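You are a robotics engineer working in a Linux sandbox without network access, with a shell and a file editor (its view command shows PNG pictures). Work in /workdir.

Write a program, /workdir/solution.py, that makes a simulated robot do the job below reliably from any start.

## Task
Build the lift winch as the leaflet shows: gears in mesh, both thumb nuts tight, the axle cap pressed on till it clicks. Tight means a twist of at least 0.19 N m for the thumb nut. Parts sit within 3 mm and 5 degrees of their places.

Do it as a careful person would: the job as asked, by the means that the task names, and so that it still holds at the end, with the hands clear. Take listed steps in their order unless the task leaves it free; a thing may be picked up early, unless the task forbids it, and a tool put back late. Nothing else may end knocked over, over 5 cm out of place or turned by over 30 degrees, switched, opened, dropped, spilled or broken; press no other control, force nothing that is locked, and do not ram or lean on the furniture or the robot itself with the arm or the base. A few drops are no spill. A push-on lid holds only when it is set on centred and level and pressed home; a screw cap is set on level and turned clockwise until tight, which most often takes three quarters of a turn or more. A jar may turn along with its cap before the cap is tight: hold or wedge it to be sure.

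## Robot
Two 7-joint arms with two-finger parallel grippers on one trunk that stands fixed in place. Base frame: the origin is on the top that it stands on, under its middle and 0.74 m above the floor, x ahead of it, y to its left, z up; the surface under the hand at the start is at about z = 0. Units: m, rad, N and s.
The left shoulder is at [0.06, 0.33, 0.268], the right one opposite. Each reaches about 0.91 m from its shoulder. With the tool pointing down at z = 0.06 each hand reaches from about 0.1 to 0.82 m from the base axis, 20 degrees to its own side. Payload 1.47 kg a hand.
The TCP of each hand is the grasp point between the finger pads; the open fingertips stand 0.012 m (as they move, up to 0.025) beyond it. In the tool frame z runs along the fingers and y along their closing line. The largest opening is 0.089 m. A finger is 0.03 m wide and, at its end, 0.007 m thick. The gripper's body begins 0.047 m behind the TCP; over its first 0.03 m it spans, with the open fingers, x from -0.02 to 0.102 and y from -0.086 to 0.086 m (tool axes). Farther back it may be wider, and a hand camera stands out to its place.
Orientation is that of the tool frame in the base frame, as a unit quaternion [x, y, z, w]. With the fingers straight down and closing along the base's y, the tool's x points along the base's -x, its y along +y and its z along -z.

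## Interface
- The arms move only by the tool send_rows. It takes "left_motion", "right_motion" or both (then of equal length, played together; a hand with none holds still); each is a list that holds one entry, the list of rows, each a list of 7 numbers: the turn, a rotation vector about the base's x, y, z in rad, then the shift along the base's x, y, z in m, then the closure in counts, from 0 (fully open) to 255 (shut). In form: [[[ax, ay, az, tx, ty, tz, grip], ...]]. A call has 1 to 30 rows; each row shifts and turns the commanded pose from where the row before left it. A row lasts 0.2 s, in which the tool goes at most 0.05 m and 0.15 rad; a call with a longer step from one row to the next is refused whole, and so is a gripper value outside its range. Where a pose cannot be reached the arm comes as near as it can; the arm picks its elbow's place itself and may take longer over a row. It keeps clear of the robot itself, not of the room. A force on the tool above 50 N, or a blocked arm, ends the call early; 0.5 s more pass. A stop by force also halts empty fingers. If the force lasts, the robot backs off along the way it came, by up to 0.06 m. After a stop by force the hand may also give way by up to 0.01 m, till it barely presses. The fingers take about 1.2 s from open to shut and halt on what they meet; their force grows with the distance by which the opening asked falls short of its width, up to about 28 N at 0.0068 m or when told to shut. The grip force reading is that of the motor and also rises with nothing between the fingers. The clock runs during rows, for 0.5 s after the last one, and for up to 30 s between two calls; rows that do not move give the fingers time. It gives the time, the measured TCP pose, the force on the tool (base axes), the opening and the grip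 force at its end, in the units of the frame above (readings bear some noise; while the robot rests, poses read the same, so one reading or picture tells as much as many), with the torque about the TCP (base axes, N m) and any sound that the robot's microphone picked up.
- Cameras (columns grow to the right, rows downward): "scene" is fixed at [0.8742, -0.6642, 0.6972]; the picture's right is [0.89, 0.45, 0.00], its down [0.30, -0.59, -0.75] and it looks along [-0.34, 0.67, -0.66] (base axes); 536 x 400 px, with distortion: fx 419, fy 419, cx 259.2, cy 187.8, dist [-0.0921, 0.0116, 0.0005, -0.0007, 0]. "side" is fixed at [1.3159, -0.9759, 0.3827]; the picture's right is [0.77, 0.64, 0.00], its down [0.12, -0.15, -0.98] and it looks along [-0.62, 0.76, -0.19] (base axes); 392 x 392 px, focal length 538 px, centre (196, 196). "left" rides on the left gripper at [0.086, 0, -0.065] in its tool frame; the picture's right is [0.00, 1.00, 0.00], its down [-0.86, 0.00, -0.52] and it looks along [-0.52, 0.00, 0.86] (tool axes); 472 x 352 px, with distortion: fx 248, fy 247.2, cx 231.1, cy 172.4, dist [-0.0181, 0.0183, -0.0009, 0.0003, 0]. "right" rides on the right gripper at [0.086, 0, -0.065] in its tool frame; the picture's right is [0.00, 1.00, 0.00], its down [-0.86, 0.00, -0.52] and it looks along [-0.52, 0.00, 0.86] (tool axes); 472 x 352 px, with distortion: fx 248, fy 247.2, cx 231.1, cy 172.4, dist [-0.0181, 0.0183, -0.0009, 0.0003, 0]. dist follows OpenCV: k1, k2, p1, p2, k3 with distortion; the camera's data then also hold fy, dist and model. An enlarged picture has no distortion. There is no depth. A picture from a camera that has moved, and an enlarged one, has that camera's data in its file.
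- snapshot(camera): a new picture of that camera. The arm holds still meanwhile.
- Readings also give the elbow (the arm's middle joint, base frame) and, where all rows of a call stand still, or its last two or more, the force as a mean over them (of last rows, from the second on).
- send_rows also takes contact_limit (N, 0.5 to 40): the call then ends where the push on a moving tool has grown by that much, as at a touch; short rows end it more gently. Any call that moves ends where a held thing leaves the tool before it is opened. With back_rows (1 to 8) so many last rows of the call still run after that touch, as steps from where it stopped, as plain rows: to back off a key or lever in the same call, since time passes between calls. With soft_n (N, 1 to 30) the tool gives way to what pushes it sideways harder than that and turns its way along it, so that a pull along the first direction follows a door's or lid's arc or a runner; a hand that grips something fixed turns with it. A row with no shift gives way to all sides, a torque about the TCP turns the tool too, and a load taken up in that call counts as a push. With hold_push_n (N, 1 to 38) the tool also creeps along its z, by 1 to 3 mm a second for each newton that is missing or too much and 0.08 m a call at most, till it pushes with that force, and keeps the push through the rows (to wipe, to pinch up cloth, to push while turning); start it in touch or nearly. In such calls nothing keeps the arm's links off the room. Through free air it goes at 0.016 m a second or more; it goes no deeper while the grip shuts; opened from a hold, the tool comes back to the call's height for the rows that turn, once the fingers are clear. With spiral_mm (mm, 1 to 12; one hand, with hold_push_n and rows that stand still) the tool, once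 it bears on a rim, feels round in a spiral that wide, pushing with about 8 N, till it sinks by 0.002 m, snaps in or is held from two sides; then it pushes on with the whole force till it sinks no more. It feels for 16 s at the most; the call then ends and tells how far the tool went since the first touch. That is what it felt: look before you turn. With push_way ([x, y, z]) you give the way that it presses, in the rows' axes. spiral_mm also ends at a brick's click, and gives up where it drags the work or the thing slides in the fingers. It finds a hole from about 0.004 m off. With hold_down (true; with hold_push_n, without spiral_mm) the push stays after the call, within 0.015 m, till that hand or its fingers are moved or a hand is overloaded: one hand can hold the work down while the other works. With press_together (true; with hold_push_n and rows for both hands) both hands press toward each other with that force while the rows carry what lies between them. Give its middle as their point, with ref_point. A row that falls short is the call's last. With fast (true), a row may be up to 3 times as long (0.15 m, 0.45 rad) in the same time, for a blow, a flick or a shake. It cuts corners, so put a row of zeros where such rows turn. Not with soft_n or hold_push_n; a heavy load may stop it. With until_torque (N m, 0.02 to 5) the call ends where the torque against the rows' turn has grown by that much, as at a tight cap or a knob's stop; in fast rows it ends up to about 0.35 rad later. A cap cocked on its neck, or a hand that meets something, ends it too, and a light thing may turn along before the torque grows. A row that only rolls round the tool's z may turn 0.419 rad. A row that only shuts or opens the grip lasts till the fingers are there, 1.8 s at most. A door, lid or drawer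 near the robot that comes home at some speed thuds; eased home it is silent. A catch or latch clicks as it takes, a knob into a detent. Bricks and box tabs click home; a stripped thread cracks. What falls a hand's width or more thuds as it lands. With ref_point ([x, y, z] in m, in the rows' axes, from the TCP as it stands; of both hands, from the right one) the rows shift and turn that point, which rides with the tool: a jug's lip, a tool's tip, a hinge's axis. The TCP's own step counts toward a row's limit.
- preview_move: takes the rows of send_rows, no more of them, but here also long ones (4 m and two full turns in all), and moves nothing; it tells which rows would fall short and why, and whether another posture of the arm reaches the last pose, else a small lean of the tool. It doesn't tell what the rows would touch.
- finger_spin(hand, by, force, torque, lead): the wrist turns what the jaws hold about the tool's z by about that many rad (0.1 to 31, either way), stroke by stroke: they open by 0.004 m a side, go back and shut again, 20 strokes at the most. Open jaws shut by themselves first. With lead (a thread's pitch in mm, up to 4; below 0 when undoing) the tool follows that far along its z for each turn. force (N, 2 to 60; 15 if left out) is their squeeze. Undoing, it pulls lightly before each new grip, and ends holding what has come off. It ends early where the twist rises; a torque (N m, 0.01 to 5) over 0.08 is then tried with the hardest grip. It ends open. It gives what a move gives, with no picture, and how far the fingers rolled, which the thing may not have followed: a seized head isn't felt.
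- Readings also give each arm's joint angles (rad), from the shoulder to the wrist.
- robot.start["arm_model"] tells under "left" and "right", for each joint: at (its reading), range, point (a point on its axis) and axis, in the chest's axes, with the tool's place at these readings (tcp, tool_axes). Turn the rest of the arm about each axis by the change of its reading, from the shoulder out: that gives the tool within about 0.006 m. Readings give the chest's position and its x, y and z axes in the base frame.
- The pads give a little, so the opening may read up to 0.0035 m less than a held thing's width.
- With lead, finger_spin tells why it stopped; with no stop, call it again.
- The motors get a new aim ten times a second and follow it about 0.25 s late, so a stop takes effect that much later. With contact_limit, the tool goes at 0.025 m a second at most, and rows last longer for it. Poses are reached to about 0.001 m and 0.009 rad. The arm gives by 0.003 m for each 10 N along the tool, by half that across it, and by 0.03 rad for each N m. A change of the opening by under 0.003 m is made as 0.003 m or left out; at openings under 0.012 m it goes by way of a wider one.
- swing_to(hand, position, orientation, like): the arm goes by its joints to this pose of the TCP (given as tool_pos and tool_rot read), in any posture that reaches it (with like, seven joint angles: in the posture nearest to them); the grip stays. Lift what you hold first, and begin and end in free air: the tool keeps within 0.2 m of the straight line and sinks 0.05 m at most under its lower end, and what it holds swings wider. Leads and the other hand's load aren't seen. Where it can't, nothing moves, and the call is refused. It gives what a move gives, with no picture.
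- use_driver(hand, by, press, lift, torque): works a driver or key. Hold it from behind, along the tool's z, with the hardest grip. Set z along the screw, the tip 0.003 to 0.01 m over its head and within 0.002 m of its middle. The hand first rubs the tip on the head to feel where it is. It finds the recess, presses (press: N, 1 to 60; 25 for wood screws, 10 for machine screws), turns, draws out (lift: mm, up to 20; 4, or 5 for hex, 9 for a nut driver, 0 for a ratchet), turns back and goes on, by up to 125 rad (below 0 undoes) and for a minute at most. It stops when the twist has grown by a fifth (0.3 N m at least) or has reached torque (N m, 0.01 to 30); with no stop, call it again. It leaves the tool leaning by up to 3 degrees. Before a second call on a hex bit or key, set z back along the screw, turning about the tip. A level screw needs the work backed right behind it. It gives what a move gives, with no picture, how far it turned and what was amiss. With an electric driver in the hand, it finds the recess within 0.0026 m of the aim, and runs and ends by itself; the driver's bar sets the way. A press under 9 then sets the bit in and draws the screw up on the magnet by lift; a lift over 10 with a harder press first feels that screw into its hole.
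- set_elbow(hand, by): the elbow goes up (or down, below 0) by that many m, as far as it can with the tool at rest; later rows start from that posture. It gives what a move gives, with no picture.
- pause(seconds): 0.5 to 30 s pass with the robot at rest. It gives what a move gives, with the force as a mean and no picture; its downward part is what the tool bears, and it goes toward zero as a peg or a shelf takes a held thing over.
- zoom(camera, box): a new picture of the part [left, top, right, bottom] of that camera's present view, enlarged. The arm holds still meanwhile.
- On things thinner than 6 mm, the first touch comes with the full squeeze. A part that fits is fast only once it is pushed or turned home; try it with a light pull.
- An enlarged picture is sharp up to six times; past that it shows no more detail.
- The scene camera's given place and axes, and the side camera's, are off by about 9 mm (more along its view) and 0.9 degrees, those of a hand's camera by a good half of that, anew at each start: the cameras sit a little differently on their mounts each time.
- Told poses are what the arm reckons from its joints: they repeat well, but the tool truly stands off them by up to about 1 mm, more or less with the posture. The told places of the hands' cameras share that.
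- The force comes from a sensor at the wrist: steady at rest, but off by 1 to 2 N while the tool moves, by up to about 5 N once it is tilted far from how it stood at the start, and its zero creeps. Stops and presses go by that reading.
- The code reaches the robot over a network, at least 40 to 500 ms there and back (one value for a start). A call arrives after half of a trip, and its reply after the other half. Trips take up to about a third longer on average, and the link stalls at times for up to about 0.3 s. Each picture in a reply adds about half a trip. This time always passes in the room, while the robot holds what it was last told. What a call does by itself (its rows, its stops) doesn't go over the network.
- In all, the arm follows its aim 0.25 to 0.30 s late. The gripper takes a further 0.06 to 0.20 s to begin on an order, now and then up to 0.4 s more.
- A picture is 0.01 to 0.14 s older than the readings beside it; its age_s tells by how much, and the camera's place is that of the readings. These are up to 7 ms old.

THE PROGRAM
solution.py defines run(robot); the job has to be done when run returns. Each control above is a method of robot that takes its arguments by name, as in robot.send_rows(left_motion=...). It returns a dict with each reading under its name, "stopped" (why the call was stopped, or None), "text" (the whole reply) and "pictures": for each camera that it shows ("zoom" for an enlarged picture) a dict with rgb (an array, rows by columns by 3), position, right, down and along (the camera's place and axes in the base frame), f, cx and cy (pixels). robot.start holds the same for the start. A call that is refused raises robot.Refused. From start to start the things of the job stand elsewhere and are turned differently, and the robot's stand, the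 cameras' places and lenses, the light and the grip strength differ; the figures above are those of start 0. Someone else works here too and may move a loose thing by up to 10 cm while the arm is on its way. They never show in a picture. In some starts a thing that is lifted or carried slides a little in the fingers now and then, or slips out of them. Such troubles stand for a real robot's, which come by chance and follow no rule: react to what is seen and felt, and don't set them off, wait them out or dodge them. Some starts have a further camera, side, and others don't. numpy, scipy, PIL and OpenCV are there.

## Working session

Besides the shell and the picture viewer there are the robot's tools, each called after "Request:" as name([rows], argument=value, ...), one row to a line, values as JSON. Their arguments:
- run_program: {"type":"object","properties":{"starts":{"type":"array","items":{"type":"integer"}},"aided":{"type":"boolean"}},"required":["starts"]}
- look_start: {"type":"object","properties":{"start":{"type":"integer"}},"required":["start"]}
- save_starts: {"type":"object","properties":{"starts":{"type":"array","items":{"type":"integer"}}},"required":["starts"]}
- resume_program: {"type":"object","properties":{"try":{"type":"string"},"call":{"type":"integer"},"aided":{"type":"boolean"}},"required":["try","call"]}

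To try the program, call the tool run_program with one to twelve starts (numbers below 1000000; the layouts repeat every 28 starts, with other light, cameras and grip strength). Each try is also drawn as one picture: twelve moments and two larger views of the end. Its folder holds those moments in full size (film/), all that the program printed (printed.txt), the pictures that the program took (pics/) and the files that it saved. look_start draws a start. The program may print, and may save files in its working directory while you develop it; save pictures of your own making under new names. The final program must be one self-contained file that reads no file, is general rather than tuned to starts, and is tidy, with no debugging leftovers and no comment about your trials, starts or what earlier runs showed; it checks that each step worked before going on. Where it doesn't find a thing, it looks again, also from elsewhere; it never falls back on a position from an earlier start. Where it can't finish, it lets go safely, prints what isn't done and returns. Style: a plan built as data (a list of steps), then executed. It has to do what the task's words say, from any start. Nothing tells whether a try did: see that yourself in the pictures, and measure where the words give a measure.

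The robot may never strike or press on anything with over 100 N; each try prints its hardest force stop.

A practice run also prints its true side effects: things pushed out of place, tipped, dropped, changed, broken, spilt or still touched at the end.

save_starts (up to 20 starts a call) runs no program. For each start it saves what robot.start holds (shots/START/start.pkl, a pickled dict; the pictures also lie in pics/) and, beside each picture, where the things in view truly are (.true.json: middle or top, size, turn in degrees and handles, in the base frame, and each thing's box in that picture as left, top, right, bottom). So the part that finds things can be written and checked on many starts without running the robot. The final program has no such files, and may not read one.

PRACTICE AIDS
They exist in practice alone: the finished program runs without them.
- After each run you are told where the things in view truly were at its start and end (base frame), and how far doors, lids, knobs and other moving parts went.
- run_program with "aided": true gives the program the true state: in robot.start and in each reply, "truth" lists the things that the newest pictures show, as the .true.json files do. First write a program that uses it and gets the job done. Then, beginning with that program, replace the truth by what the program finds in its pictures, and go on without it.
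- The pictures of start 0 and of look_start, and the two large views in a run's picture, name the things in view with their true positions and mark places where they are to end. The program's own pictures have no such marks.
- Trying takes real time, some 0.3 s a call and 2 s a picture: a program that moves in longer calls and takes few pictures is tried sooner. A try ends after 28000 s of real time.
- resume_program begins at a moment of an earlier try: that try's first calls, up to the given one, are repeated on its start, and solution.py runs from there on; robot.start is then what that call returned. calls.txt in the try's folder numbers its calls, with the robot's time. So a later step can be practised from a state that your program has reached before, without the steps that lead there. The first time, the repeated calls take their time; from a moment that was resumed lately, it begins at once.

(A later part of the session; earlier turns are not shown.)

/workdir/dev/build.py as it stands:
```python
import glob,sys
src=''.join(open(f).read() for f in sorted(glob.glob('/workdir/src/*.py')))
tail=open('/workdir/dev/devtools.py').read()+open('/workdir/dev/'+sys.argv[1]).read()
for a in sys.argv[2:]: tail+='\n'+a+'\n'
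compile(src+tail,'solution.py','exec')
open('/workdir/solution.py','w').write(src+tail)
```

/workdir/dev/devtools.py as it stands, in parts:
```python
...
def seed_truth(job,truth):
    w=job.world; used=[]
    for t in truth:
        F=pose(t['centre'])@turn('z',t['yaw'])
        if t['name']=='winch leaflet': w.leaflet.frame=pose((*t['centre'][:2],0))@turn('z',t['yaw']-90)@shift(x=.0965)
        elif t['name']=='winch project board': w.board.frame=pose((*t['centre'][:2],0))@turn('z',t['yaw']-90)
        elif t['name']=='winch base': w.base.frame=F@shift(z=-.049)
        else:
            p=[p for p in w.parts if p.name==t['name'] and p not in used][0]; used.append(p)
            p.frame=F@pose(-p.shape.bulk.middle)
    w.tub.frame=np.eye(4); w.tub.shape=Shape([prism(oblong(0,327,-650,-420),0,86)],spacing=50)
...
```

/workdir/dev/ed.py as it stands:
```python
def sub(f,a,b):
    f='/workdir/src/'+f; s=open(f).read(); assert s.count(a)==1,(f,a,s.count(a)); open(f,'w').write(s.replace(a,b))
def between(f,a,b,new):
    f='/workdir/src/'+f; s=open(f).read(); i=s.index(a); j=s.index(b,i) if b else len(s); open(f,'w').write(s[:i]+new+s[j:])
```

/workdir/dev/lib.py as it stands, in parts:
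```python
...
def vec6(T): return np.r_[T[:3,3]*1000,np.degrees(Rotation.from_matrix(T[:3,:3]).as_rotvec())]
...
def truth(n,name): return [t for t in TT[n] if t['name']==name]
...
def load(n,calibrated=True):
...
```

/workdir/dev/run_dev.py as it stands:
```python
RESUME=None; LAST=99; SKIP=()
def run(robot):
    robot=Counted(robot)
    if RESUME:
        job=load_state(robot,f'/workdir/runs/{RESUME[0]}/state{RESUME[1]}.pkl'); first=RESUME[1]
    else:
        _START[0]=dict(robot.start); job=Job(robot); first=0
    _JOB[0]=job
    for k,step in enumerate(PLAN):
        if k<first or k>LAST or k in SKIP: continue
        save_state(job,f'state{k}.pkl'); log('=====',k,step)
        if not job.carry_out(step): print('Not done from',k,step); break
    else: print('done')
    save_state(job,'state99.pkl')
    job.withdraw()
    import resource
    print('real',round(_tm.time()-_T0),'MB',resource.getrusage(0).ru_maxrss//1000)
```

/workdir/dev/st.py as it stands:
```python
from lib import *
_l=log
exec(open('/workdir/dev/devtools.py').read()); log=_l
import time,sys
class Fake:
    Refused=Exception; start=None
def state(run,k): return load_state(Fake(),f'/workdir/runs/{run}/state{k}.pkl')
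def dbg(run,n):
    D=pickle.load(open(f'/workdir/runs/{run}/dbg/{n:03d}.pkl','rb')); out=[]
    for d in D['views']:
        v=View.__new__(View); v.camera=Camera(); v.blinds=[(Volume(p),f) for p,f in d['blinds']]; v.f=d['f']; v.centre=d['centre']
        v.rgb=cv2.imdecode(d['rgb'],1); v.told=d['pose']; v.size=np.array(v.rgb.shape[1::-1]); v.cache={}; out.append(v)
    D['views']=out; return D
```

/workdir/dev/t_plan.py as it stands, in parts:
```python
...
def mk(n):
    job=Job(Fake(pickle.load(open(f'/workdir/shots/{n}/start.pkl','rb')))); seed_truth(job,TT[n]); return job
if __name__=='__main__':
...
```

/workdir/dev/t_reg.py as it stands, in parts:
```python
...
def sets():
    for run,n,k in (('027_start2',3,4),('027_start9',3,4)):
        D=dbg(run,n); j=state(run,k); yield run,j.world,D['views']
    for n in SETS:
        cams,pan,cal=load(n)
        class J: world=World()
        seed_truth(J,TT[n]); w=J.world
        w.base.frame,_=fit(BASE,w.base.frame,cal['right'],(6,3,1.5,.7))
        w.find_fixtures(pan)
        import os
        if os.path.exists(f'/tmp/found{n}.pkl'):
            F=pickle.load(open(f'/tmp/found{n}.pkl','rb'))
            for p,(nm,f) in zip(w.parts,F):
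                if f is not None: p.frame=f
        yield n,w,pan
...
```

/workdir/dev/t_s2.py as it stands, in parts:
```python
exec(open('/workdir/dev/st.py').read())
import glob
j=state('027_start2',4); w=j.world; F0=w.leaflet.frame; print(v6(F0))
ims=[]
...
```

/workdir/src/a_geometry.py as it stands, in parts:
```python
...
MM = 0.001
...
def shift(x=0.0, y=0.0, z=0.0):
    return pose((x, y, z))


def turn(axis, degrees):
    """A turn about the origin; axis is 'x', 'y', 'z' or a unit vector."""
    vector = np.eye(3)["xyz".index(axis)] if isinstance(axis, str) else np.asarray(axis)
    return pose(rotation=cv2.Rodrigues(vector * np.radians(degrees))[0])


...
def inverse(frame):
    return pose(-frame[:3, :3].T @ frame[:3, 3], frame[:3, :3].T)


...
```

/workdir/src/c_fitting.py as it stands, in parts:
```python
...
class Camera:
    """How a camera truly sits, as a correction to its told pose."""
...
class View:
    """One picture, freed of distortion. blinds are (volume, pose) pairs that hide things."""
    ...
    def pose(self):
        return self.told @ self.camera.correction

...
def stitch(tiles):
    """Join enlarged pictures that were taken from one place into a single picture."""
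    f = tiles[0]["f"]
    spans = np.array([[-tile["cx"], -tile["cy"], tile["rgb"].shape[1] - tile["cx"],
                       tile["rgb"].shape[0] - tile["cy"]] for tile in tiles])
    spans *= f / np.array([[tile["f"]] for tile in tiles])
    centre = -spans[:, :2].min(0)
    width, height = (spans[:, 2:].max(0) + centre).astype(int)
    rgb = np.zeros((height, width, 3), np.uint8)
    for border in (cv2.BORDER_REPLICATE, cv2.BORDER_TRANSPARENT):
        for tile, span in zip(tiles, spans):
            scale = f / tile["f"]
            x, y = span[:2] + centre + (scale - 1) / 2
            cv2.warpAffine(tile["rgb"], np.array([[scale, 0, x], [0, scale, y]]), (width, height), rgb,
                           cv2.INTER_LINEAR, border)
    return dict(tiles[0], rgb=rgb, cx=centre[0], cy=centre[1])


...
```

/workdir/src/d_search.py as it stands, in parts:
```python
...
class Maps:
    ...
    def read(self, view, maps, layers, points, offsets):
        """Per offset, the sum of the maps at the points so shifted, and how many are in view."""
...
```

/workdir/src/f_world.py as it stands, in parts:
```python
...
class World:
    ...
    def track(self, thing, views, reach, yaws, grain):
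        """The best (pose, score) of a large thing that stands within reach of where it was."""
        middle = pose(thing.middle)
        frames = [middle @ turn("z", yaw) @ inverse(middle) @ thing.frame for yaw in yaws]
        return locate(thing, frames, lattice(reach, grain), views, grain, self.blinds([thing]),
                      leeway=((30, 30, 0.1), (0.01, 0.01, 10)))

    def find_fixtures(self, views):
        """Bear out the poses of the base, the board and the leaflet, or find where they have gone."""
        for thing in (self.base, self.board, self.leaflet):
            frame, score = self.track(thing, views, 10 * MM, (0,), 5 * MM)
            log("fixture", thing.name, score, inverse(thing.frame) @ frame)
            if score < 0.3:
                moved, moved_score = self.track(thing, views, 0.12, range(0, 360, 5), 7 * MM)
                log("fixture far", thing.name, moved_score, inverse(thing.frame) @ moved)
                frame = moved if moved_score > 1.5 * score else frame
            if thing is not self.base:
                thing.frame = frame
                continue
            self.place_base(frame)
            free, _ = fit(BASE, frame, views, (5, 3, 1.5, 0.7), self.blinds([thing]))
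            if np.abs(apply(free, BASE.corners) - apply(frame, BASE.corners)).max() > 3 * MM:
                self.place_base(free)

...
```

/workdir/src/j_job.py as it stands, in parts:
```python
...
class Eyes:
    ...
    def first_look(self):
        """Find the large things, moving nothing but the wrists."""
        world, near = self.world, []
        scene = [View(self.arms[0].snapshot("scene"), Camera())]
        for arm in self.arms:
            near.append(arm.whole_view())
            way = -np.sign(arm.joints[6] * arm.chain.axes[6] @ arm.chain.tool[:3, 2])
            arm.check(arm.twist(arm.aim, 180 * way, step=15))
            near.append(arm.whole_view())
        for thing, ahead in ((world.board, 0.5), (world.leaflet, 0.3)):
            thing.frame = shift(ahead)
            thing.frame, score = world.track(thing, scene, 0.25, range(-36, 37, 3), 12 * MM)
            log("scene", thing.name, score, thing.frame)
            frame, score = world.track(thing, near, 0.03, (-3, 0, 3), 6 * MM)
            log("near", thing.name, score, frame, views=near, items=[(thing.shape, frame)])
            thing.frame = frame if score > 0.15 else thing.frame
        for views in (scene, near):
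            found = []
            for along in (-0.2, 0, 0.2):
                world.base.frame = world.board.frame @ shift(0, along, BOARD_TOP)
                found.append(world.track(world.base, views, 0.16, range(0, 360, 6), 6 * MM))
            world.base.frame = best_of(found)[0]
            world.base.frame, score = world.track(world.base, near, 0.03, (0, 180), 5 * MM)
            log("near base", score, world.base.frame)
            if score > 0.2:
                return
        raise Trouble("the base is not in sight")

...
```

View /workdir/pics/lf.png

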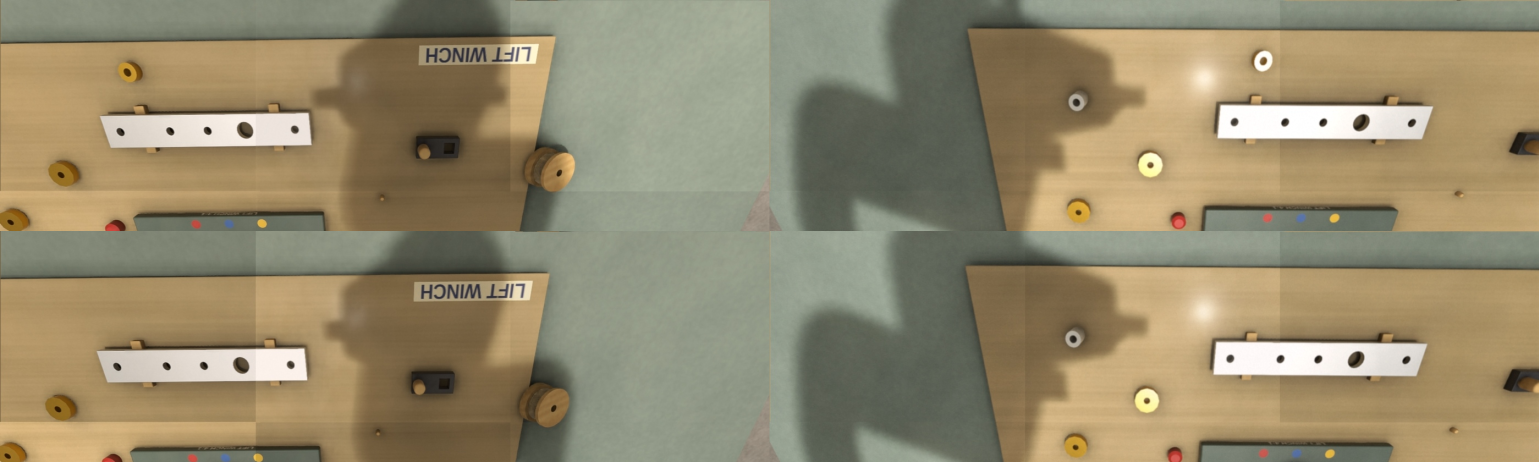

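```bash
cd /workdir/dev; export OMP_NUM_THREADS=1 OPENBLAS_NUM_THREADS=1; cat > t_leaf2.py <<'E'
exec(open('/workdir/dev/st.py').read())
def true(n):
    t=truth(n,'winch leaflet')[0]; return pose((*t['centre'][:2],0))@turn('z',t['yaw']-90)@shift(x=.0965)
def trueb(n):
    t=truth(n,'winch project board')[0]; return pose((*t['centre'][:2],0))@turn('z',t['yaw']-90)
near={8:dbg('022_start8',2)['views'],2:dbg('027_start2',2)['views'],9:dbg('027_start9',2)['views']}
for n in range(14):
    S=pickle.load(open(f'/workdir/shots/{n}/start.pkl','rb')); w=World(); scene=[View(S['pictures']['scene'],Camera())]
    msg=[]
    for thing,ahead,T in ((w.board,.5,trueb(n)),(w.leaflet,.3,true(n))):
        thing.frame=shift(ahead); thing.frame,s=w.track(thing,scene,.25,range(-36,37,3),12*MM)
        e=vec6(inverse(T)@thing.frame); msg.append(f'{e[[0,1,5]]} {s:.2f}')
        V=near.get(n) or [View(S['pictures'][h],Camera()) for h in ('left','right')]
        for reach,yaws in ((.03,(-3,0,3)),(.07,range(-9,10,3))):
            f,s=w.track(thing,V,reach,yaws,6*MM); e=vec6(inverse(T)@f); msg.append(f'>{e[[0,1,5]]} {s:.2f}')
    print(n,' '.join(msg).replace('  ',' '))
E
sed -i 's/^def true(n):/np.set_printoptions(precision=0)\ndef true(n):/' t_leaf2.py; python t_leaf2.py
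```

```text
0 [ 1. 8. -1.] 0.55 >[-1. -0. 0.] 0.43 >[-1. -0. 0.] 0.43 [24. 6. -6.] 0.34 >[1. 0. 0.] 0.42 >[1. 0. 0.] 0.43
1 [-2. 9. -0.] 0.43 >[ -4. -15. -0.] 0.34 >[-4. 5. -0.] 0.33 [22. 11. 3.] 0.31 >[1. 5. 3.] 0.18 >[74. 17. 5.] 0.42
2 [ 6. -5. 0.] 0.67 >[-3. 4. 0.] 0.33 >[-3. 4. 0.] 0.33 [-37. -41.  4.] 0.37 >[-13. -14.  8.] 0.18 >[2. 4. 1.] 0.48
3 [ 6. -7. 1.] 0.60 >[ 0. -2. -0.] 0.36 >[ 0. -2. -0.] 0.36 [ 9. -14.  1.] 0.54 >[ 4. 8. -0.] 0.72 >[ 4. 8. -0.] 0.72
4 [ 2. -17. -0.] 0.60 >[-2. 1. -1.] 0.37 >[-2. 1. -1.] 0.37 [ 23. -13. -1.] 0.50 >[-7. -1. -0.] 0.75 >[79. 2. -4.] 0.45
5 [24. 0. -0.] 0.52 >[12. -2. -0.] 0.32 >[12. -2. -0.] 0.32 [27. 4. -0.] 0.53 >[55. 24. 2.] 0.04 >[92. 23. 8.] 0.07
6 [-6. 10. -0.] 0.54 >[-2. 5. 0.] 0.38 >[-2. 5. 0.] 0.38 [-23. 23. -2.] 0.41 >[-2. 53. 0.] 0.50 >[-2. 61. 0.] 0.50
7 [ 2. -2. 0.] 0.60 >[ 3. 2. -0.] 0.43 >[ 3. 2. -0.] 0.43 [-10. -10.  0.] 0.47 >[-1. 2. -3.] 0.38 >[70. -1. 6.] 0.53
8 [-23. -2.  0.] 0.41 >[0. 1. 1.] 0.46 >[0. 1. 1.] 0.46 [-41. -20.  4.] 0.44 >[-15. -0.  4.] 0.28 >[-3. -0. 1.] 0.48
9 [ 9. 0. -0.] 0.63 >[-3. 2. -0.] 0.29 >[-3. 2. -0.] 0.29 [ 5. -8. -0.] 0.42 >[ 2. -3. 0.] 0.42 >[ 2. -3. 0.] 0.42
10 [-12. 24. -1.] 0.49 >[-3. 1. -0.] 0.40 >[-3. 1. -0.] 0.40 [-14. 19.  0.] 0.33 >[1. 4. 1.] 0.13 >[45. 67. 4.] 0.05
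11 [-2. -2. 0.] 0.38 >[ 3. 4. -0.] 0.37 >[ 3. -0. -0.] 0.37 [18. -2. 4.] 0.28 >[ 4. -7. -1.] 0.59 >[ 4. -7. -1.] 0.59
12 [-19. 27. -0.] 0.48 >[-3. -2. -0.] 0.47 >[-3. -2. -0.] 0.47 [-43. 45. -3.] 0.36 >[-46. 63. -3.] 0.32 >[-4. -4. -0.] 0.53
13 [ 6. -17.  1.] 0.63 >[-4. -4. -1.] 0.37 >[-4. -4. -1.] 0.37 [ 0. -28.  4.] 0.32 >[ 45. -12.  2.] 0.03 >[ 47. -82.  2.] 0.03
```

```bash
cd /workdir/dev; export OMP_NUM_THREADS=1 OPENBLAS_NUM_THREADS=1; python - <<'E'
from ed import *
sub('j_job.py','''world.track(thing, near, 0.03, (-3, 0, 3), 6 * MM)''','''world.track(thing, near, 0.06, range(-9, 10, 3), 6 * MM)''')
sub('f_world.py','''        for thing in (self.base, self.board, self.leaflet):
            frame, score = self.track(thing, views, 10 * MM, (0,), 5 * MM)
''','''        for thing, reach in ((self.base, 10 * MM), (self.board, 10 * MM), (self.leaflet, 40 * MM)):
            frame, score = self.track(thing, views, reach, (-3, 0, 3), 5 * MM)
''')
sub('f_world.py','''            if score < 0.3:
                moved,''','''            if score < 0.25:
                moved,''')
E
cat > final.py <<'E'
import glob,re
src=''.join(open(f).read() for f in sorted(glob.glob('/workdir/src/*.py')))
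lines=[l for l in src.split('\n') if not re.match(r'\s*(if [^:]*: )?log\(',l)]
out='\n'.join(lines)
assert not re.search(r'(?<![.\w])log\(',out)
compile(out,'solution.py','exec')
open('/workdir/solution.py','w').write(out)
print(len(lines),'lines; longest',max(map(len,lines)))
E
python final.py; tail -n 3 ../runs/027_start*/printed.txt; free -m; nproc; python -m pyflakes ../solution.py
```

```text
2146 lines; longest 124
==> ../runs/027_start2/printed.txt <==
fit: white spacer (blue): the white spacer slipped out of the fingers
done
real 1851 MB 602

==> ../runs/027_start9/printed.txt <==
fit: top plate (front stud, yellow, blue, red, back stud): the top plate is not where it was seen
done
real 1247 MB 575
               total        used        free      shared  buff/cache   available
Mem:            3984         356        3323          13         527        3628
Swap:              0           0           0
1
python3.13: No module named pyflakes
```

```bash
cd /workdir; python dev/build.py run_dev.py
```

```text
(no output)
```

Request:
run_program(starts=[0,5,6,10])

```text
start 0: the program ran to its end; ended at 1094 s after 504 calls; force stops 0; side effects: none; picture: runs/030_start0/film.png
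truly, at the start (base frame, m): winch base middle [0.45, -0.11, 0.06], turned -179.0 degrees; double gear middle [0.605, -0.274, 0.023], turned -161.0 degrees; drive pinion middle [0.386, -0.007, 0.049], turned -17.0 degrees; brass collar middle [0.54, -0.279, 0.018], turned -64.0 degrees; drum gear middle [0.395, -0.238, 0.021], turned -105.0 degrees; string drum middle [0.529, -0.361, 0.026], turned -44.0 degrees; white spacer middle [0.45, 0.246, 0.026], turned 76.0 degrees; black pillar middle [0.483, 0.064, 0.038], turned -155.0 degrees; black pillar middle [0.628, 0.22, 0.038], turned 118.0 degrees; top plate middle [0.6, -0.07, 0.025], turned 90.0 degrees; winch crank middle [0.671, -0.347, 0.029], turned -9.0 degrees; thumb nut middle [0.697, 0.036, 0.006], turned -135.0 degrees; thumb nut middle [0.457, 0.335, 0.006], turned 160.0 degrees; axle cap middle [0.635, 0.138, 0.019], turned 48.0 degrees; winch leaflet middle [0.221, -0.077, 0.133], turned 93.0 degrees; winch project board middle [0.525, -0.07, 0.011], turned 90.0 degrees
truly, at the end (base frame, m): winch base middle [0.45, -0.109, 0.06], turned -179.0 degrees; double gear middle [0.451, -0.11, 0.036], turned -101.0 degrees; drive pinion middle [0.487, -0.109, 0.062], turned -90.0 degrees; brass collar middle [0.415, -0.11, 0.03], turned 15.0 degrees; drum gear middle [0.414, -0.11, 0.045], turned -101.0 degrees; string drum middle [0.414, -0.11, 0.06], turned -7.0 degrees; white spacer middle [0.45, -0.11, 0.06], turned -81.0 degrees; black pillar middle [0.536, -0.109, 0.052], turned 23.0 degrees; black pillar middle [0.365, -0.111, 0.049], turned 121.0 degrees; top plate middle [0.45, -0.11, 0.08], turned -179.0 degrees; winch crank middle [0.486, -0.097, 0.103], turned 90.0 degrees; thumb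 nut middle [0.535, -0.108, 0.09], turned -128.0 degrees; thumb nut middle [0.365, -0.111, 0.088], turned 22.0 degrees; axle cap middle [0.486, -0.109, 0.107], turned -73.0 degrees; orange t-shirt middle [0.18, -0.544, 0.039], its own corners (two of the hem, then the upper outer ends) [[0.185, -0.463, 0.006], [0.203, -0.539, 0.005], [0.082, -0.56, 0.005], [0.253, -0.483, 0.007]], the middle of its top edge [0.128, -0.636, 0.006], 17% lying open; wash tub middle [0.17, -0.535, 0.043], turned 90.0 degrees
done
real 1737 MB 597

start 5: the program ran to its end; ended at 975 s after 476 calls; force stops 0; side effects: none; picture: runs/030_start5/film.png
truly, at the start (base frame, m): winch base middle [0.388, -0.055, 0.059], turned -90.0 degrees; double gear middle [0.493, -0.027, 0.023], turned -80.0 degrees; drive pinion middle [0.666, -0.174, 0.049], turned 152.0 degrees; brass collar middle [0.461, -0.259, 0.018], turned -113.0 degrees; drum gear middle [0.408, -0.302, 0.021], turned 10.0 degrees; string drum middle [0.54, -0.328, 0.026], turned 4.0 degrees; white spacer middle [0.472, 0.161, 0.026], turned -95.0 degrees; black pillar middle [0.398, 0.13, 0.038], turned -180.0 degrees; black pillar middle [0.53, 0.169, 0.038], turned 150.0 degrees; top plate middle [0.6, -0.07, 0.025], turned 90.0 degrees; winch crank middle [0.569, -0.248, 0.029], turned 142.0 degrees; thumb nut middle [0.56, 0.088, 0.018], turned 92.0 degrees; thumb nut middle [0.559, 0.322, 0.006], turned 53.0 degrees; axle cap middle [0.537, 0.043, 0.019], turned -107.0 degrees; winch project board middle [0.525, -0.07, 0.011], turned 90.0 degrees; winch leaflet middle [0.199, -0.012, 0.133], turned 81.0 degrees
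truly, at the end (base frame, m): winch base middle [0.386, -0.055, 0.059], turned -90.0 degrees; double gear middle [0.387, -0.055, 0.035], turned 117.0 degrees; drive pinion middle [0.386, -0.018, 0.061], turned -90.0 degrees; brass collar middle [0.388, -0.091, 0.03], turned 99.0 degrees; drum gear middle [0.387, -0.091, 0.045], turned -59.0 degrees; string drum middle [0.387, -0.091, 0.06], turned 120.0 degrees; white spacer middle [0.386, -0.054, 0.06], turned 89.0 degrees; black pillar middle [0.386, 0.03, 0.05], turned 112.0 degrees; black pillar middle [0.387, -0.14, 0.05], turned 87.0 degrees; top plate middle [0.385, -0.054, 0.08], turned -90.0 degrees; winch crank middle [0.371, -0.018, 0.102], turned -180.0 degrees; thumb nut middle [0.385, 0.03, 0.089], turned 56.0 degrees; thumb nut middle [0.385, -0.14, 0.089], turned -82.0 degrees; axle cap middle [0.384, -0.018, 0.106], turned -123.0 degrees; orange t-shirt middle [0.18, -0.544, 0.039], its own corners (two of the hem, then the upper outer ends) [[0.185, -0.463, 0.006], [0.203, -0.539, 0.005], [0.082, -0.56, 0.005], [0.253, -0.483, 0.007]], the middle of its top edge [0.128, -0.636, 0.006], 17% lying open; wash tub middle [0.17, -0.535, 0.043], turned 90.0 degrees
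done
real 1655 MB 573

start 6: the program ran to its end; ended at 1288 s after 565 calls; force stops 0; side effects: none; picture: runs/030_start6/film.png
truly, at the start (base frame, m): winch base middle [0.428, -0.079, 0.061], turned -93.0 degrees; double gear middle [0.546, -0.227, 0.024], turned -104.0 degrees; drive pinion middle [0.327, -0.289, 0.031], turned -83.0 degrees; brass collar middle [0.637, -0.208, 0.018], turned 1.0 degrees; drum gear middle [0.406, -0.376, 0.021], turned -30.0 degrees; string drum middle [0.522, -0.371, 0.026], turned 69.0 degrees; white spacer middle [0.352, 0.267, 0.014], turned 36.0 degrees; black pillar middle [0.34, 0.075, 0.008], turned 93.0 degrees; black pillar middle [0.578, 0.147, 0.038], turned 144.0 degrees; top plate middle [0.6, -0.07, 0.025], turned 90.0 degrees; winch crank middle [0.667, -0.306, 0.029], turned 47.0 degrees; thumb nut middle [0.561, 0.1, 0.018], turned -134.0 degrees; thumb nut middle [0.641, 0.147, 0.018], turned 21.0 degrees; axle cap middle [0.689, 0.059, 0.007], turned -168.0 degrees; winch leaflet middle [0.215, -0.088, 0.133], turned 92.0 degrees; winch project board middle [0.525, -0.07, 0.011], turned 90.0 degrees
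truly, at the end (base frame, m): winch base middle [0.428, -0.079, 0.061], turned -93.0 degrees; double gear middle [0.428, -0.079, 0.037], turned -2.0 degrees; drive pinion middle [0.43, -0.043, 0.063], turned -95.0 degrees; brass collar middle [0.426, -0.116, 0.032], turned -97.0 degrees; drum gear middle [0.426, -0.115, 0.047], turned -140.0 degrees; string drum middle [0.426, -0.115, 0.062], turned -144.0 degrees; white spacer middle [0.428, -0.079, 0.062], turned 38.0 degrees; black pillar middle [0.432, 0.006, 0.051], turned 142.0 degrees; black pillar middle [0.424, -0.164, 0.051], turned -103.0 degrees; top plate middle [0.428, -0.079, 0.081], turned -93.0 degrees; winch crank middle [0.418, -0.042, 0.104], turned 175.0 degrees; thumb nut middle [0.433, 0.006, 0.09], turned 164.0 degrees; thumb nut middle [0.424, -0.164, 0.09], turned -38.0 degrees; axle cap middle [0.43, -0.042, 0.107], turned -156.0 degrees; orange t-shirt middle [0.18, -0.544, 0.039], its own corners (two of the hem, then the upper outer ends) [[0.185, -0.463, 0.006], [0.203, -0.539, 0.005], [0.082, -0.56, 0.005], [0.253, -0.483, 0.007]], the middle of its top edge [0.127, -0.636, 0.006], 17% lying open; wash tub middle [0.17, -0.535, 0.043], turned 90.0 degrees
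fit: top plate (front stud, yellow, blue, red, back stud): the top plate has not gone home
done
real 1855 MB 580

start 10: the program ran to its end; ended at 397 s after 249 calls; force stops 0; side effects: lw spacer is still touched; picture: runs/030_start10/film.png
truly, at the start (base frame, m): winch base middle [0.465, -0.07, 0.061], turned 90.0 degrees; double gear middle [0.388, -0.244, 0.023], turned -104.0 degrees; drive pinion middle [0.563, -0.268, 0.049], turned -92.0 degrees; brass collar middle [0.38, -0.331, 0.018], turned -1.0 degrees; drum gear middle [0.466, -0.326, 0.021], turned -65.0 degrees; string drum middle [0.554, -0.384, 0.026], turned 155.0 degrees; white spacer middle [0.442, 0.275, 0.007], turned -5.0 degrees; black pillar middle [0.383, 0.114, 0.038], turned -169.0 degrees; black pillar middle [0.47, 0.173, 0.038], turned -175.0 degrees; top plate middle [0.6, -0.07, 0.025], turned 90.0 degrees; winch crank middle [0.631, -0.341, 0.029], turned 142.0 degrees; thumb nut middle [0.67, 0.055, 0.018], turned 36.0 degrees; thumb nut middle [0.354, 0.206, 0.006], turned -61.0 degrees; axle cap middle [0.697, -0.015, 0.007], turned 13.0 degrees; winch leaflet middle [0.223, -0.074, 0.133], turned 87.0 degrees; winch project board middle [0.525, -0.07, 0.011], turned 90.0 degrees
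truly, at the end (base frame, m): winch base middle [0.465, -0.07, 0.061], turned 90.0 degrees; double gear middle [0.465, -0.07, 0.037], turned 124.0 degrees; drive pinion middle [0.465, -0.106, 0.063], turned -10.0 degrees; brass collar middle [0.466, -0.033, 0.032], turned 85.0 degrees; drum gear middle [0.465, -0.033, 0.047], turned 14.0 degrees; string drum middle [0.466, -0.033, 0.062], turned -79.0 degrees; white spacer middle [0.443, 0.277, 0.137], turned -4.0 degrees; black pillar middle [0.383, 0.114, 0.038], turned -169.0 degrees; black pillar middle [0.47, 0.173, 0.038], turned -175.0 degrees; top plate middle [0.6, -0.07, 0.025], turned 90.0 degrees; winch crank middle [0.631, -0.341, 0.029], turned 142.0 degrees; thumb nut middle [0.67, 0.055, 0.018], turned 36.0 degrees; thumb nut middle [0.354, 0.206, 0.006], turned -61.0 degrees; axle cap middle [0.697, -0.015, 0.007], turned 13.0 degrees; orange t-shirt middle [0.18, -0.544, 0.039], its own corners (two of the hem, then the upper outer ends) [[0.185, -0.463, 0.006], [0.203, -0.539, 0.005], [0.082, -0.56, 0.005], [0.253, -0.483, 0.007]], the middle of its top edge [0.128, -0.636, 0.006], 17% lying open; wash tub middle [0.17, -0.535, 0.043], turned 90.0 degrees
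fit: white spacer (blue): swing_to was refused: it found no way there; nothing moved
fit: white spacer (blue): swing_to was refused: it found no way there; nothing moved
fit: white spacer (blue): swing_to was refused: it found no way there; nothing moved
fit: white spacer (blue): swing_to was refused: it found no way there; nothing moved
fit: white spacer (blue): swing_to was refused: it found no way there; nothing moved
fit: white spacer (blue): swing_to was refused: it found no way there; nothing moved
fit: white spacer (blue): swing_to was refused: it found no way there; nothing moved
fit: white spacer (blue): swing_to was refused: it found no way there; nothing moved
fit: white spacer (blue): swing_to was refused: it found no way there; nothing moved
fit: white spacer (blue): swing_to was refused: it found no way there; nothing moved
Not done from 9 fit: white spacer (blue)
withdrawing: swing_to was refused: it found no way there; nothing moved
withdrawing: swing_to was refused: it found no way there; nothing moved
withdrawing: swing_to was refused: it found no way there; nothing moved
real 485 MB 607
```

```bash
cd /workdir; dev/lg 030_start10 200 | awk '/===== 9/{p=1} p' | head -24; tail -n 32 runs/030_start10/calls.txt | head -12; echo; for s in 0 5 6; do dev/lg 030_start$s 250 | grep -E "spun|near leaflet|fixture.*leaflet|TROUBLE|pressed|HEARD|landing|landed"; echo; done | cut -c1-190
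```

```text
345s c207 ===== 9 fit: white spacer (blue)
354s c212 candidates [(89, np.float32(0.8)), (9, np.float32(0.19)), (89, np.float32(0.8))]
358s c214 candidates [(89, np.float32(0.71)), (15, np.float32(0.2)), (89, np.float32(0.73))]
358s c214 inspected white spacer left 0.7287 [444.1 289.1 6.1 72.0 66.4 -72.8] [444.3 288.9 6.4 71.4 69.1 -74.7] #34
358s c214 plan white spacer left 10.72 0.014 [-21.5 0 9.0 0 90.0 0] [443.4 280.5 27.8 131.8 121.9 -0.9] None
373s c218 last look 0.7203 [0 0.1 -0.1 0 0 0] #35
378s c221 gripped white spacer 0.0129 0.014 [-0.3 0.3 -0.4 0.2 -0.3 -0.3] [-0.4 -0.1  0. ]
382s c224 in hand 0.7597 [-0.1 0.4 0 0 1.0 0.1] 0.7609 [-0.1 0.4 0 0 1.1 0.1] #36
382s c224 landing [572.4 125.5 40.8 59.3 -102.8 37.8] [560.1 105.1 40.4 -79.0 137.3 16.8]
382s c225 TROUBLE swing_to was refused: it found no way there; nothing moved
382s c226 in hand 0.7413 [0.1 0 0.1 0 0.1 -0.1] 0.7434 [0 0 0.2 0 0.1 -0.1] #37
382s c226 landing [528.6 141.7 40.8 59.3 -102.8 37.8] [516.2 121.2 40.4 -79.1 137.4 16.7]
382s c227 TROUBLE swing_to was refused: it found no way there; nothing moved
382s c228 in hand 0.763 [0 0 0 0 0 0.1] 0.7598 [-0.1 0 0.1 0 0 0.1] #38
382s c228 landing [604.6 157.6 40.8 59.3 -102.8 37.8] [592.2 137.0 40.4 -79.0 137.4 16.6]
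382s c229 TROUBLE swing_to was refused: it found no way there; nothing moved
382s c230 in hand 0.7384 [0 0 0 0 0 -0.1] 0.7359 [-0.1 0 0.1 0 -0.1 -0.1] #39
382s c230 landing [540.5 93.7 40.8 59.3 -102.8 37.8] [528.1 73.1 40.4 -79.1 137.4 16.7]
382s c231 TROUBLE swing_to was refused: it found no way there; nothing moved
382s c232 in hand 0.7513 [0 0 0 0 0 0] 0.75 [-0.1 0 0.1 0 0 0] #40
382s c232 landing [503.1 102.9 40.8 30.0 -112.0 19.1] [482.1 91.3 40.4 -40.3 151.5 8.6]
382s c233 TROUBLE swing_to was refused: it found no way there; nothing moved
382s c234 in hand 0.7499 [0 0 0 0 0 0] 0.7493 [-0.1 0 0.1 0 -0.1 0] #41
382s c234 landing [604.7 221.6 40.8 59.3 -102.8 37.8] [592.3 201.0 40.4 -79.0 137.4 16.7]
205 345.0 s send_rows
206 345.4 s zoom
207 346.0 s zoom
208 348.5 s swing_to
209 351.3 s swing_to
210 351.6 s zoom
211 354.4 s swing_to
212 354.8 s zoom
213 357.8 s swing_to
214 358.2 s zoom
215 365.9 s send_rows
216 368.1 s swing_to

8s c7 near leaflet 0.4891 [317.5 -70.6 0 0 0 3.4] #2
84s c78 fixture leaflet 0.3929 [0.1 -2.5 0 0 0 0.1]
618s c378 spun None 0.004619 12.5 [ 0.9  0.  -0.2] [ 0.83  0.32 -0.42  2.01  0.17  0.82  3.01] [-0.4 0.2 -5.0 1.2 0.1 170.3] 007, 0.168, 0.824, 3.009] | right_elbow: [0.168, -0.2429, 0.531] 
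672s c380 spun None 0.00263 12.5 [ 0.7  0.3 -0.1] [ 0.77  0.33 -0.35  2.    0.15  0.84  2.86] [-0.7 0.9 -2.5 -0.1 -0.5 161.1] 995, 0.152, 0.838, 2.859] | right_elbow: [0.1732, -0.2461, 0.53]
734s c382 spun None 0.0006414 12.5 [0.7 0.2 0.1] [ 0.26  0.31  0.18  2.   -0.08  0.83 -0.18] [-0.5 0.6 -1.4 0.1 -0.1 -22.1] , -0.077, 0.829, -0.18] | right_elbow: [0.1921, -0.2839, 0.5309] |
752s c384 spun the twist at the wrist rose to the torque asked for 0.0004942 0.925 [0.6 0.3 0.2] [ 0.28  0.31  0.17  2.   -0.08  0.82 -0.03] [-0.1 0.3 0.1 -0.2 0.3 -14.0] 1] | chest position
859s c421 spun None 0.003829 12.5 [0.8 0.3 0.1] [ 0.4  -0.14  0.22  2.55  0.07  0.72  0.22] [-0.2 0.9 -3.7 0.9 -0.5 -4.1] 53, 0.065, 0.719, 0.22] | right_elbow: [0.0639, -0.3161, 0.5651] | c
911s c423 spun None 0.00184 12.5 [0.8 0.2 0. ] [ 0.36 -0.14  0.27  2.56  0.06  0.7   0.17] [-0.3 0.7 -2.2 0.5 0.3 -7.5] 2, 0.058, 0.703, 0.171] | right_elbow: [0.0619, -0.3142, 0.5651] | che
963s c425 spun None -0.0001486 12.5 [0.7 0.3 0. ] [ 0.34 -0.12  0.28  2.54  0.07  0.72  0.09] [0.8 0.6 0.2 0.7 -1.0 -11.4] 43, 0.066, 0.723, 0.091] | right_elbow: [0.0679, -0.312, 0.5651] | 
977s c427 spun the twist at the wrist rose to the torque asked for -0.0002041 0.349 [ 0.7  0.3 -0.1] [ 0.3  -0.13  0.33  2.56  0.06  0.7   0.6 ] [-0.2 0.6 0.5 -0.1 -0.1 16.7] 9] | chest posi
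1087s c499 HEARD snap send_rows
1087s c499 pressed 15 [0.5 -0.8 -0.5 0.1 0.1 -0.2] [-6.6 -1.9 14.8]

7s c7 near leaflet 0.493 [282.9 -25.2 0 0 0 -9.0] #2
75s c78 fixture leaflet 0.5476 [11.2 1.3 0 0 0 -0.2]
554s c355 spun None 0.003966 12.5 [0.  0.7 0.3] [ 0.67  0.18  0.18  2.19 -0.09  0.74  0.85] [-0.2 0.2 -3.4 0.4 -0.2 -3.4] 5, -0.093, 0.745, 0.846] | right_elbow: [0.134, -0.2591, 0.547] | ch
605s c357 spun None 0.001977 12.5 [0.1 0.2 0.5] [ 0.57  0.18  0.29  2.19 -0.12  0.74  0.81] [0 0.6 -1.8 0.5 -0.3 -6.7] , -0.119, 0.745, 0.806] | right_elbow: [0.1391, -0.262, 0.5472] | chest
656s c359 spun None -1.156e-05 12.5 [0.4 0.5 0.4] [ 0.54  0.19  0.32  2.18 -0.14  0.75  0.76] [-1.0 0.2 -0.4 0 -0.2 -10.4] 182, -0.14, 0.75, 0.763] | right_elbow: [0.1409, -0.262, 0.546] | c
670s c361 spun the twist at the wrist rose to the torque asked for -4.212e-05 0.192 [0.1 0.5 0.3] [ 0.58  0.19  0.28  2.18 -0.13  0.74  1.13] [0 0 1.0 0 0 11.2] ] | chest position: [0.0001, 
759s c398 spun None 0.004159 12.5 [0.  0.5 0.3] [ 0.41 -0.17  0.13  2.6   0.01  0.66  0.46] [1.3 -0.8 -4.6 -0.5 1.0 176.3] 5, 0.005, 0.658, 0.464] | right_elbow: [0.059, -0.3231, 0.5661] | c
810s c400 spun None 0.002171 12.5 [0.3 0.4 0.6] [ 0.3  -0.16  0.24  2.59  0.04  0.66  0.39] [0.7 -0.8 -2.8 -0.2 0.9 173.5] 59, 0.037, 0.658, 0.391] | right_elbow: [0.059, -0.317, 0.5652] | c
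862s c402 spun None 0.0001816 12.5 [0.1 0.6 0.4] [-0.07 -0.17  0.63  2.58  0.11  0.66  0.28] [1.2 -0.3 1.6 0.1 -0.7 169.8] 989, 0.564] | the right upper arm leant on something, up to 7 N | c
876s c404 spun the twist at the wrist rose to the torque asked for 0.000126 0.349 [ 0.4 -0.1  0.6] [-0.11 -0.18  0.66  2.58  0.14  0.66  0.7 ] [0.3 -1.0 -0.2 0.1 0 -164.3] ] | chest position
969s c471 HEARD snap send_rows
969s c471 pressed 15 [-0.7 1.2 0 -0.1 0 0.3] [-3.5 -3.1 14.7]

9s c7 near leaflet 0.2975 [311.1 -91.3 0 0 0 1.6] #2
90s c78 fixture leaflet 0.3848 [-0.1 -1.4 0 0 0 0.8]
257s c155 landing [471.6 113.3 54.6 0 135.0 0] [486.5 112.8 12.2 -1.0 0.7 33.1]
268s c157 landed [0.3 0.1 0.7 0.3 0 0] [-0.1  0.1  0.9]
497s c284 landing [474.3 -293.2 41.5 61.8 -107.1 35.7] [462.8 -314.4 63.0 -91.3 155.1 0]
508s c286 landed [-0.6 0 0.2 0.1 0 -0.1] [ 1.1 -0.4  0.6]
656s c379 TROUBLE the top plate has not gone home
828s c443 spun None 0.004506 12.5 [-0.2  0.5  0.1] [ 0.54  0.26  0.2   2.06 -0.05  0.84  0.49] [1.1 -0.6 -4.0 0.3 -0.8 -3.8]  2.063, -0.049, 0.838, 0.49] | right_elbow: [0.161, -0.2581, 0.53
880s c445 spun None 0.002517 12.5 [0.  0.4 0.1] [ 0.48  0.26  0.27  2.07 -0.08  0.83  0.45] [1.4 -0.7 -3.4 0.1 -0.2 -7.8] .068, -0.084, 0.829, 0.447] | right_elbow: [0.1638, -0.2609, 0.5381]
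931s c447 spun None 0.0005283 12.5 [-0.1  0.4  0.2] [ 0.44  0.26  0.3   2.08 -0.08  0.81  0.38] [1.0 -0.3 -0.5 0.8 -0.2 -11.6]  2.08, -0.08, 0.812, 0.377] | right_elbow: [0.1649, -0.2629, 0.
944s c449 spun the twist at the wrist rose to the torque asked for 0.0005004 0.175 [-0.2  0.3 -0.1] [ 0.48  0.26  0.26  2.08 -0.08  0.81  0.67] [-0.8 -0.8 0.1 0.2 0 4.9] 0.539] | chest posit
1051s c486 spun None 0.004626 12.5 [-0.2  0.2  0.1] [ 0.27 -0.06  0.15  2.46  0.03  0.74  0.13] [0.8 0 -5.6 0.6 0 -3.7]  2.457, 0.03, 0.744, 0.133] | right_elbow: [0.0901, -0.3128, 0.5641] |
1104s c488 spun None 0.002637 12.5 [-0.4  0.4  0.1] [ 0.23 -0.04  0.2   2.44  0.01  0.76  0.09] [0.8 -0.3 -2.0 -0.1 -0.8 -7.0]  2.445, 0.012, 0.757, 0.094] | right_elbow: [0.095, -0.3109, 0.
1156s c490 spun None 0.0006481 12.5 [-0.4  0.3  0.4] [ 0.22 -0.04  0.22  2.46 -0.01  0.73  0.05] [0.4 -0.5 0.4 -0.9 -0.2 -10.9] 2.457, -0.009, 0.735, 0.049] | right_elbow: [0.0951, -0.3108, 
1171s c492 spun the twist at the wrist rose to the torque asked for 0.0005258 0.768 [-0.4  0.5  0.1] [ 0.22 -0.05  0.21  2.46  0.01  0.73 -0.1 ] [0.7 -0.2 -0.5 -0.3 0.1 -18.6] 0.563] | chest
1278s c559 pressed 15 [0.8 -0.6 -1.0 0 0.2 0.2] [-5.6 -3.4 15.1]
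1282s c560 HEARD snap send_rows
1282s c560 pressed 28 [1.0 -0.9 0.1 0.2 0.3 0.1] [-9.6 -4.5 28.6]
```

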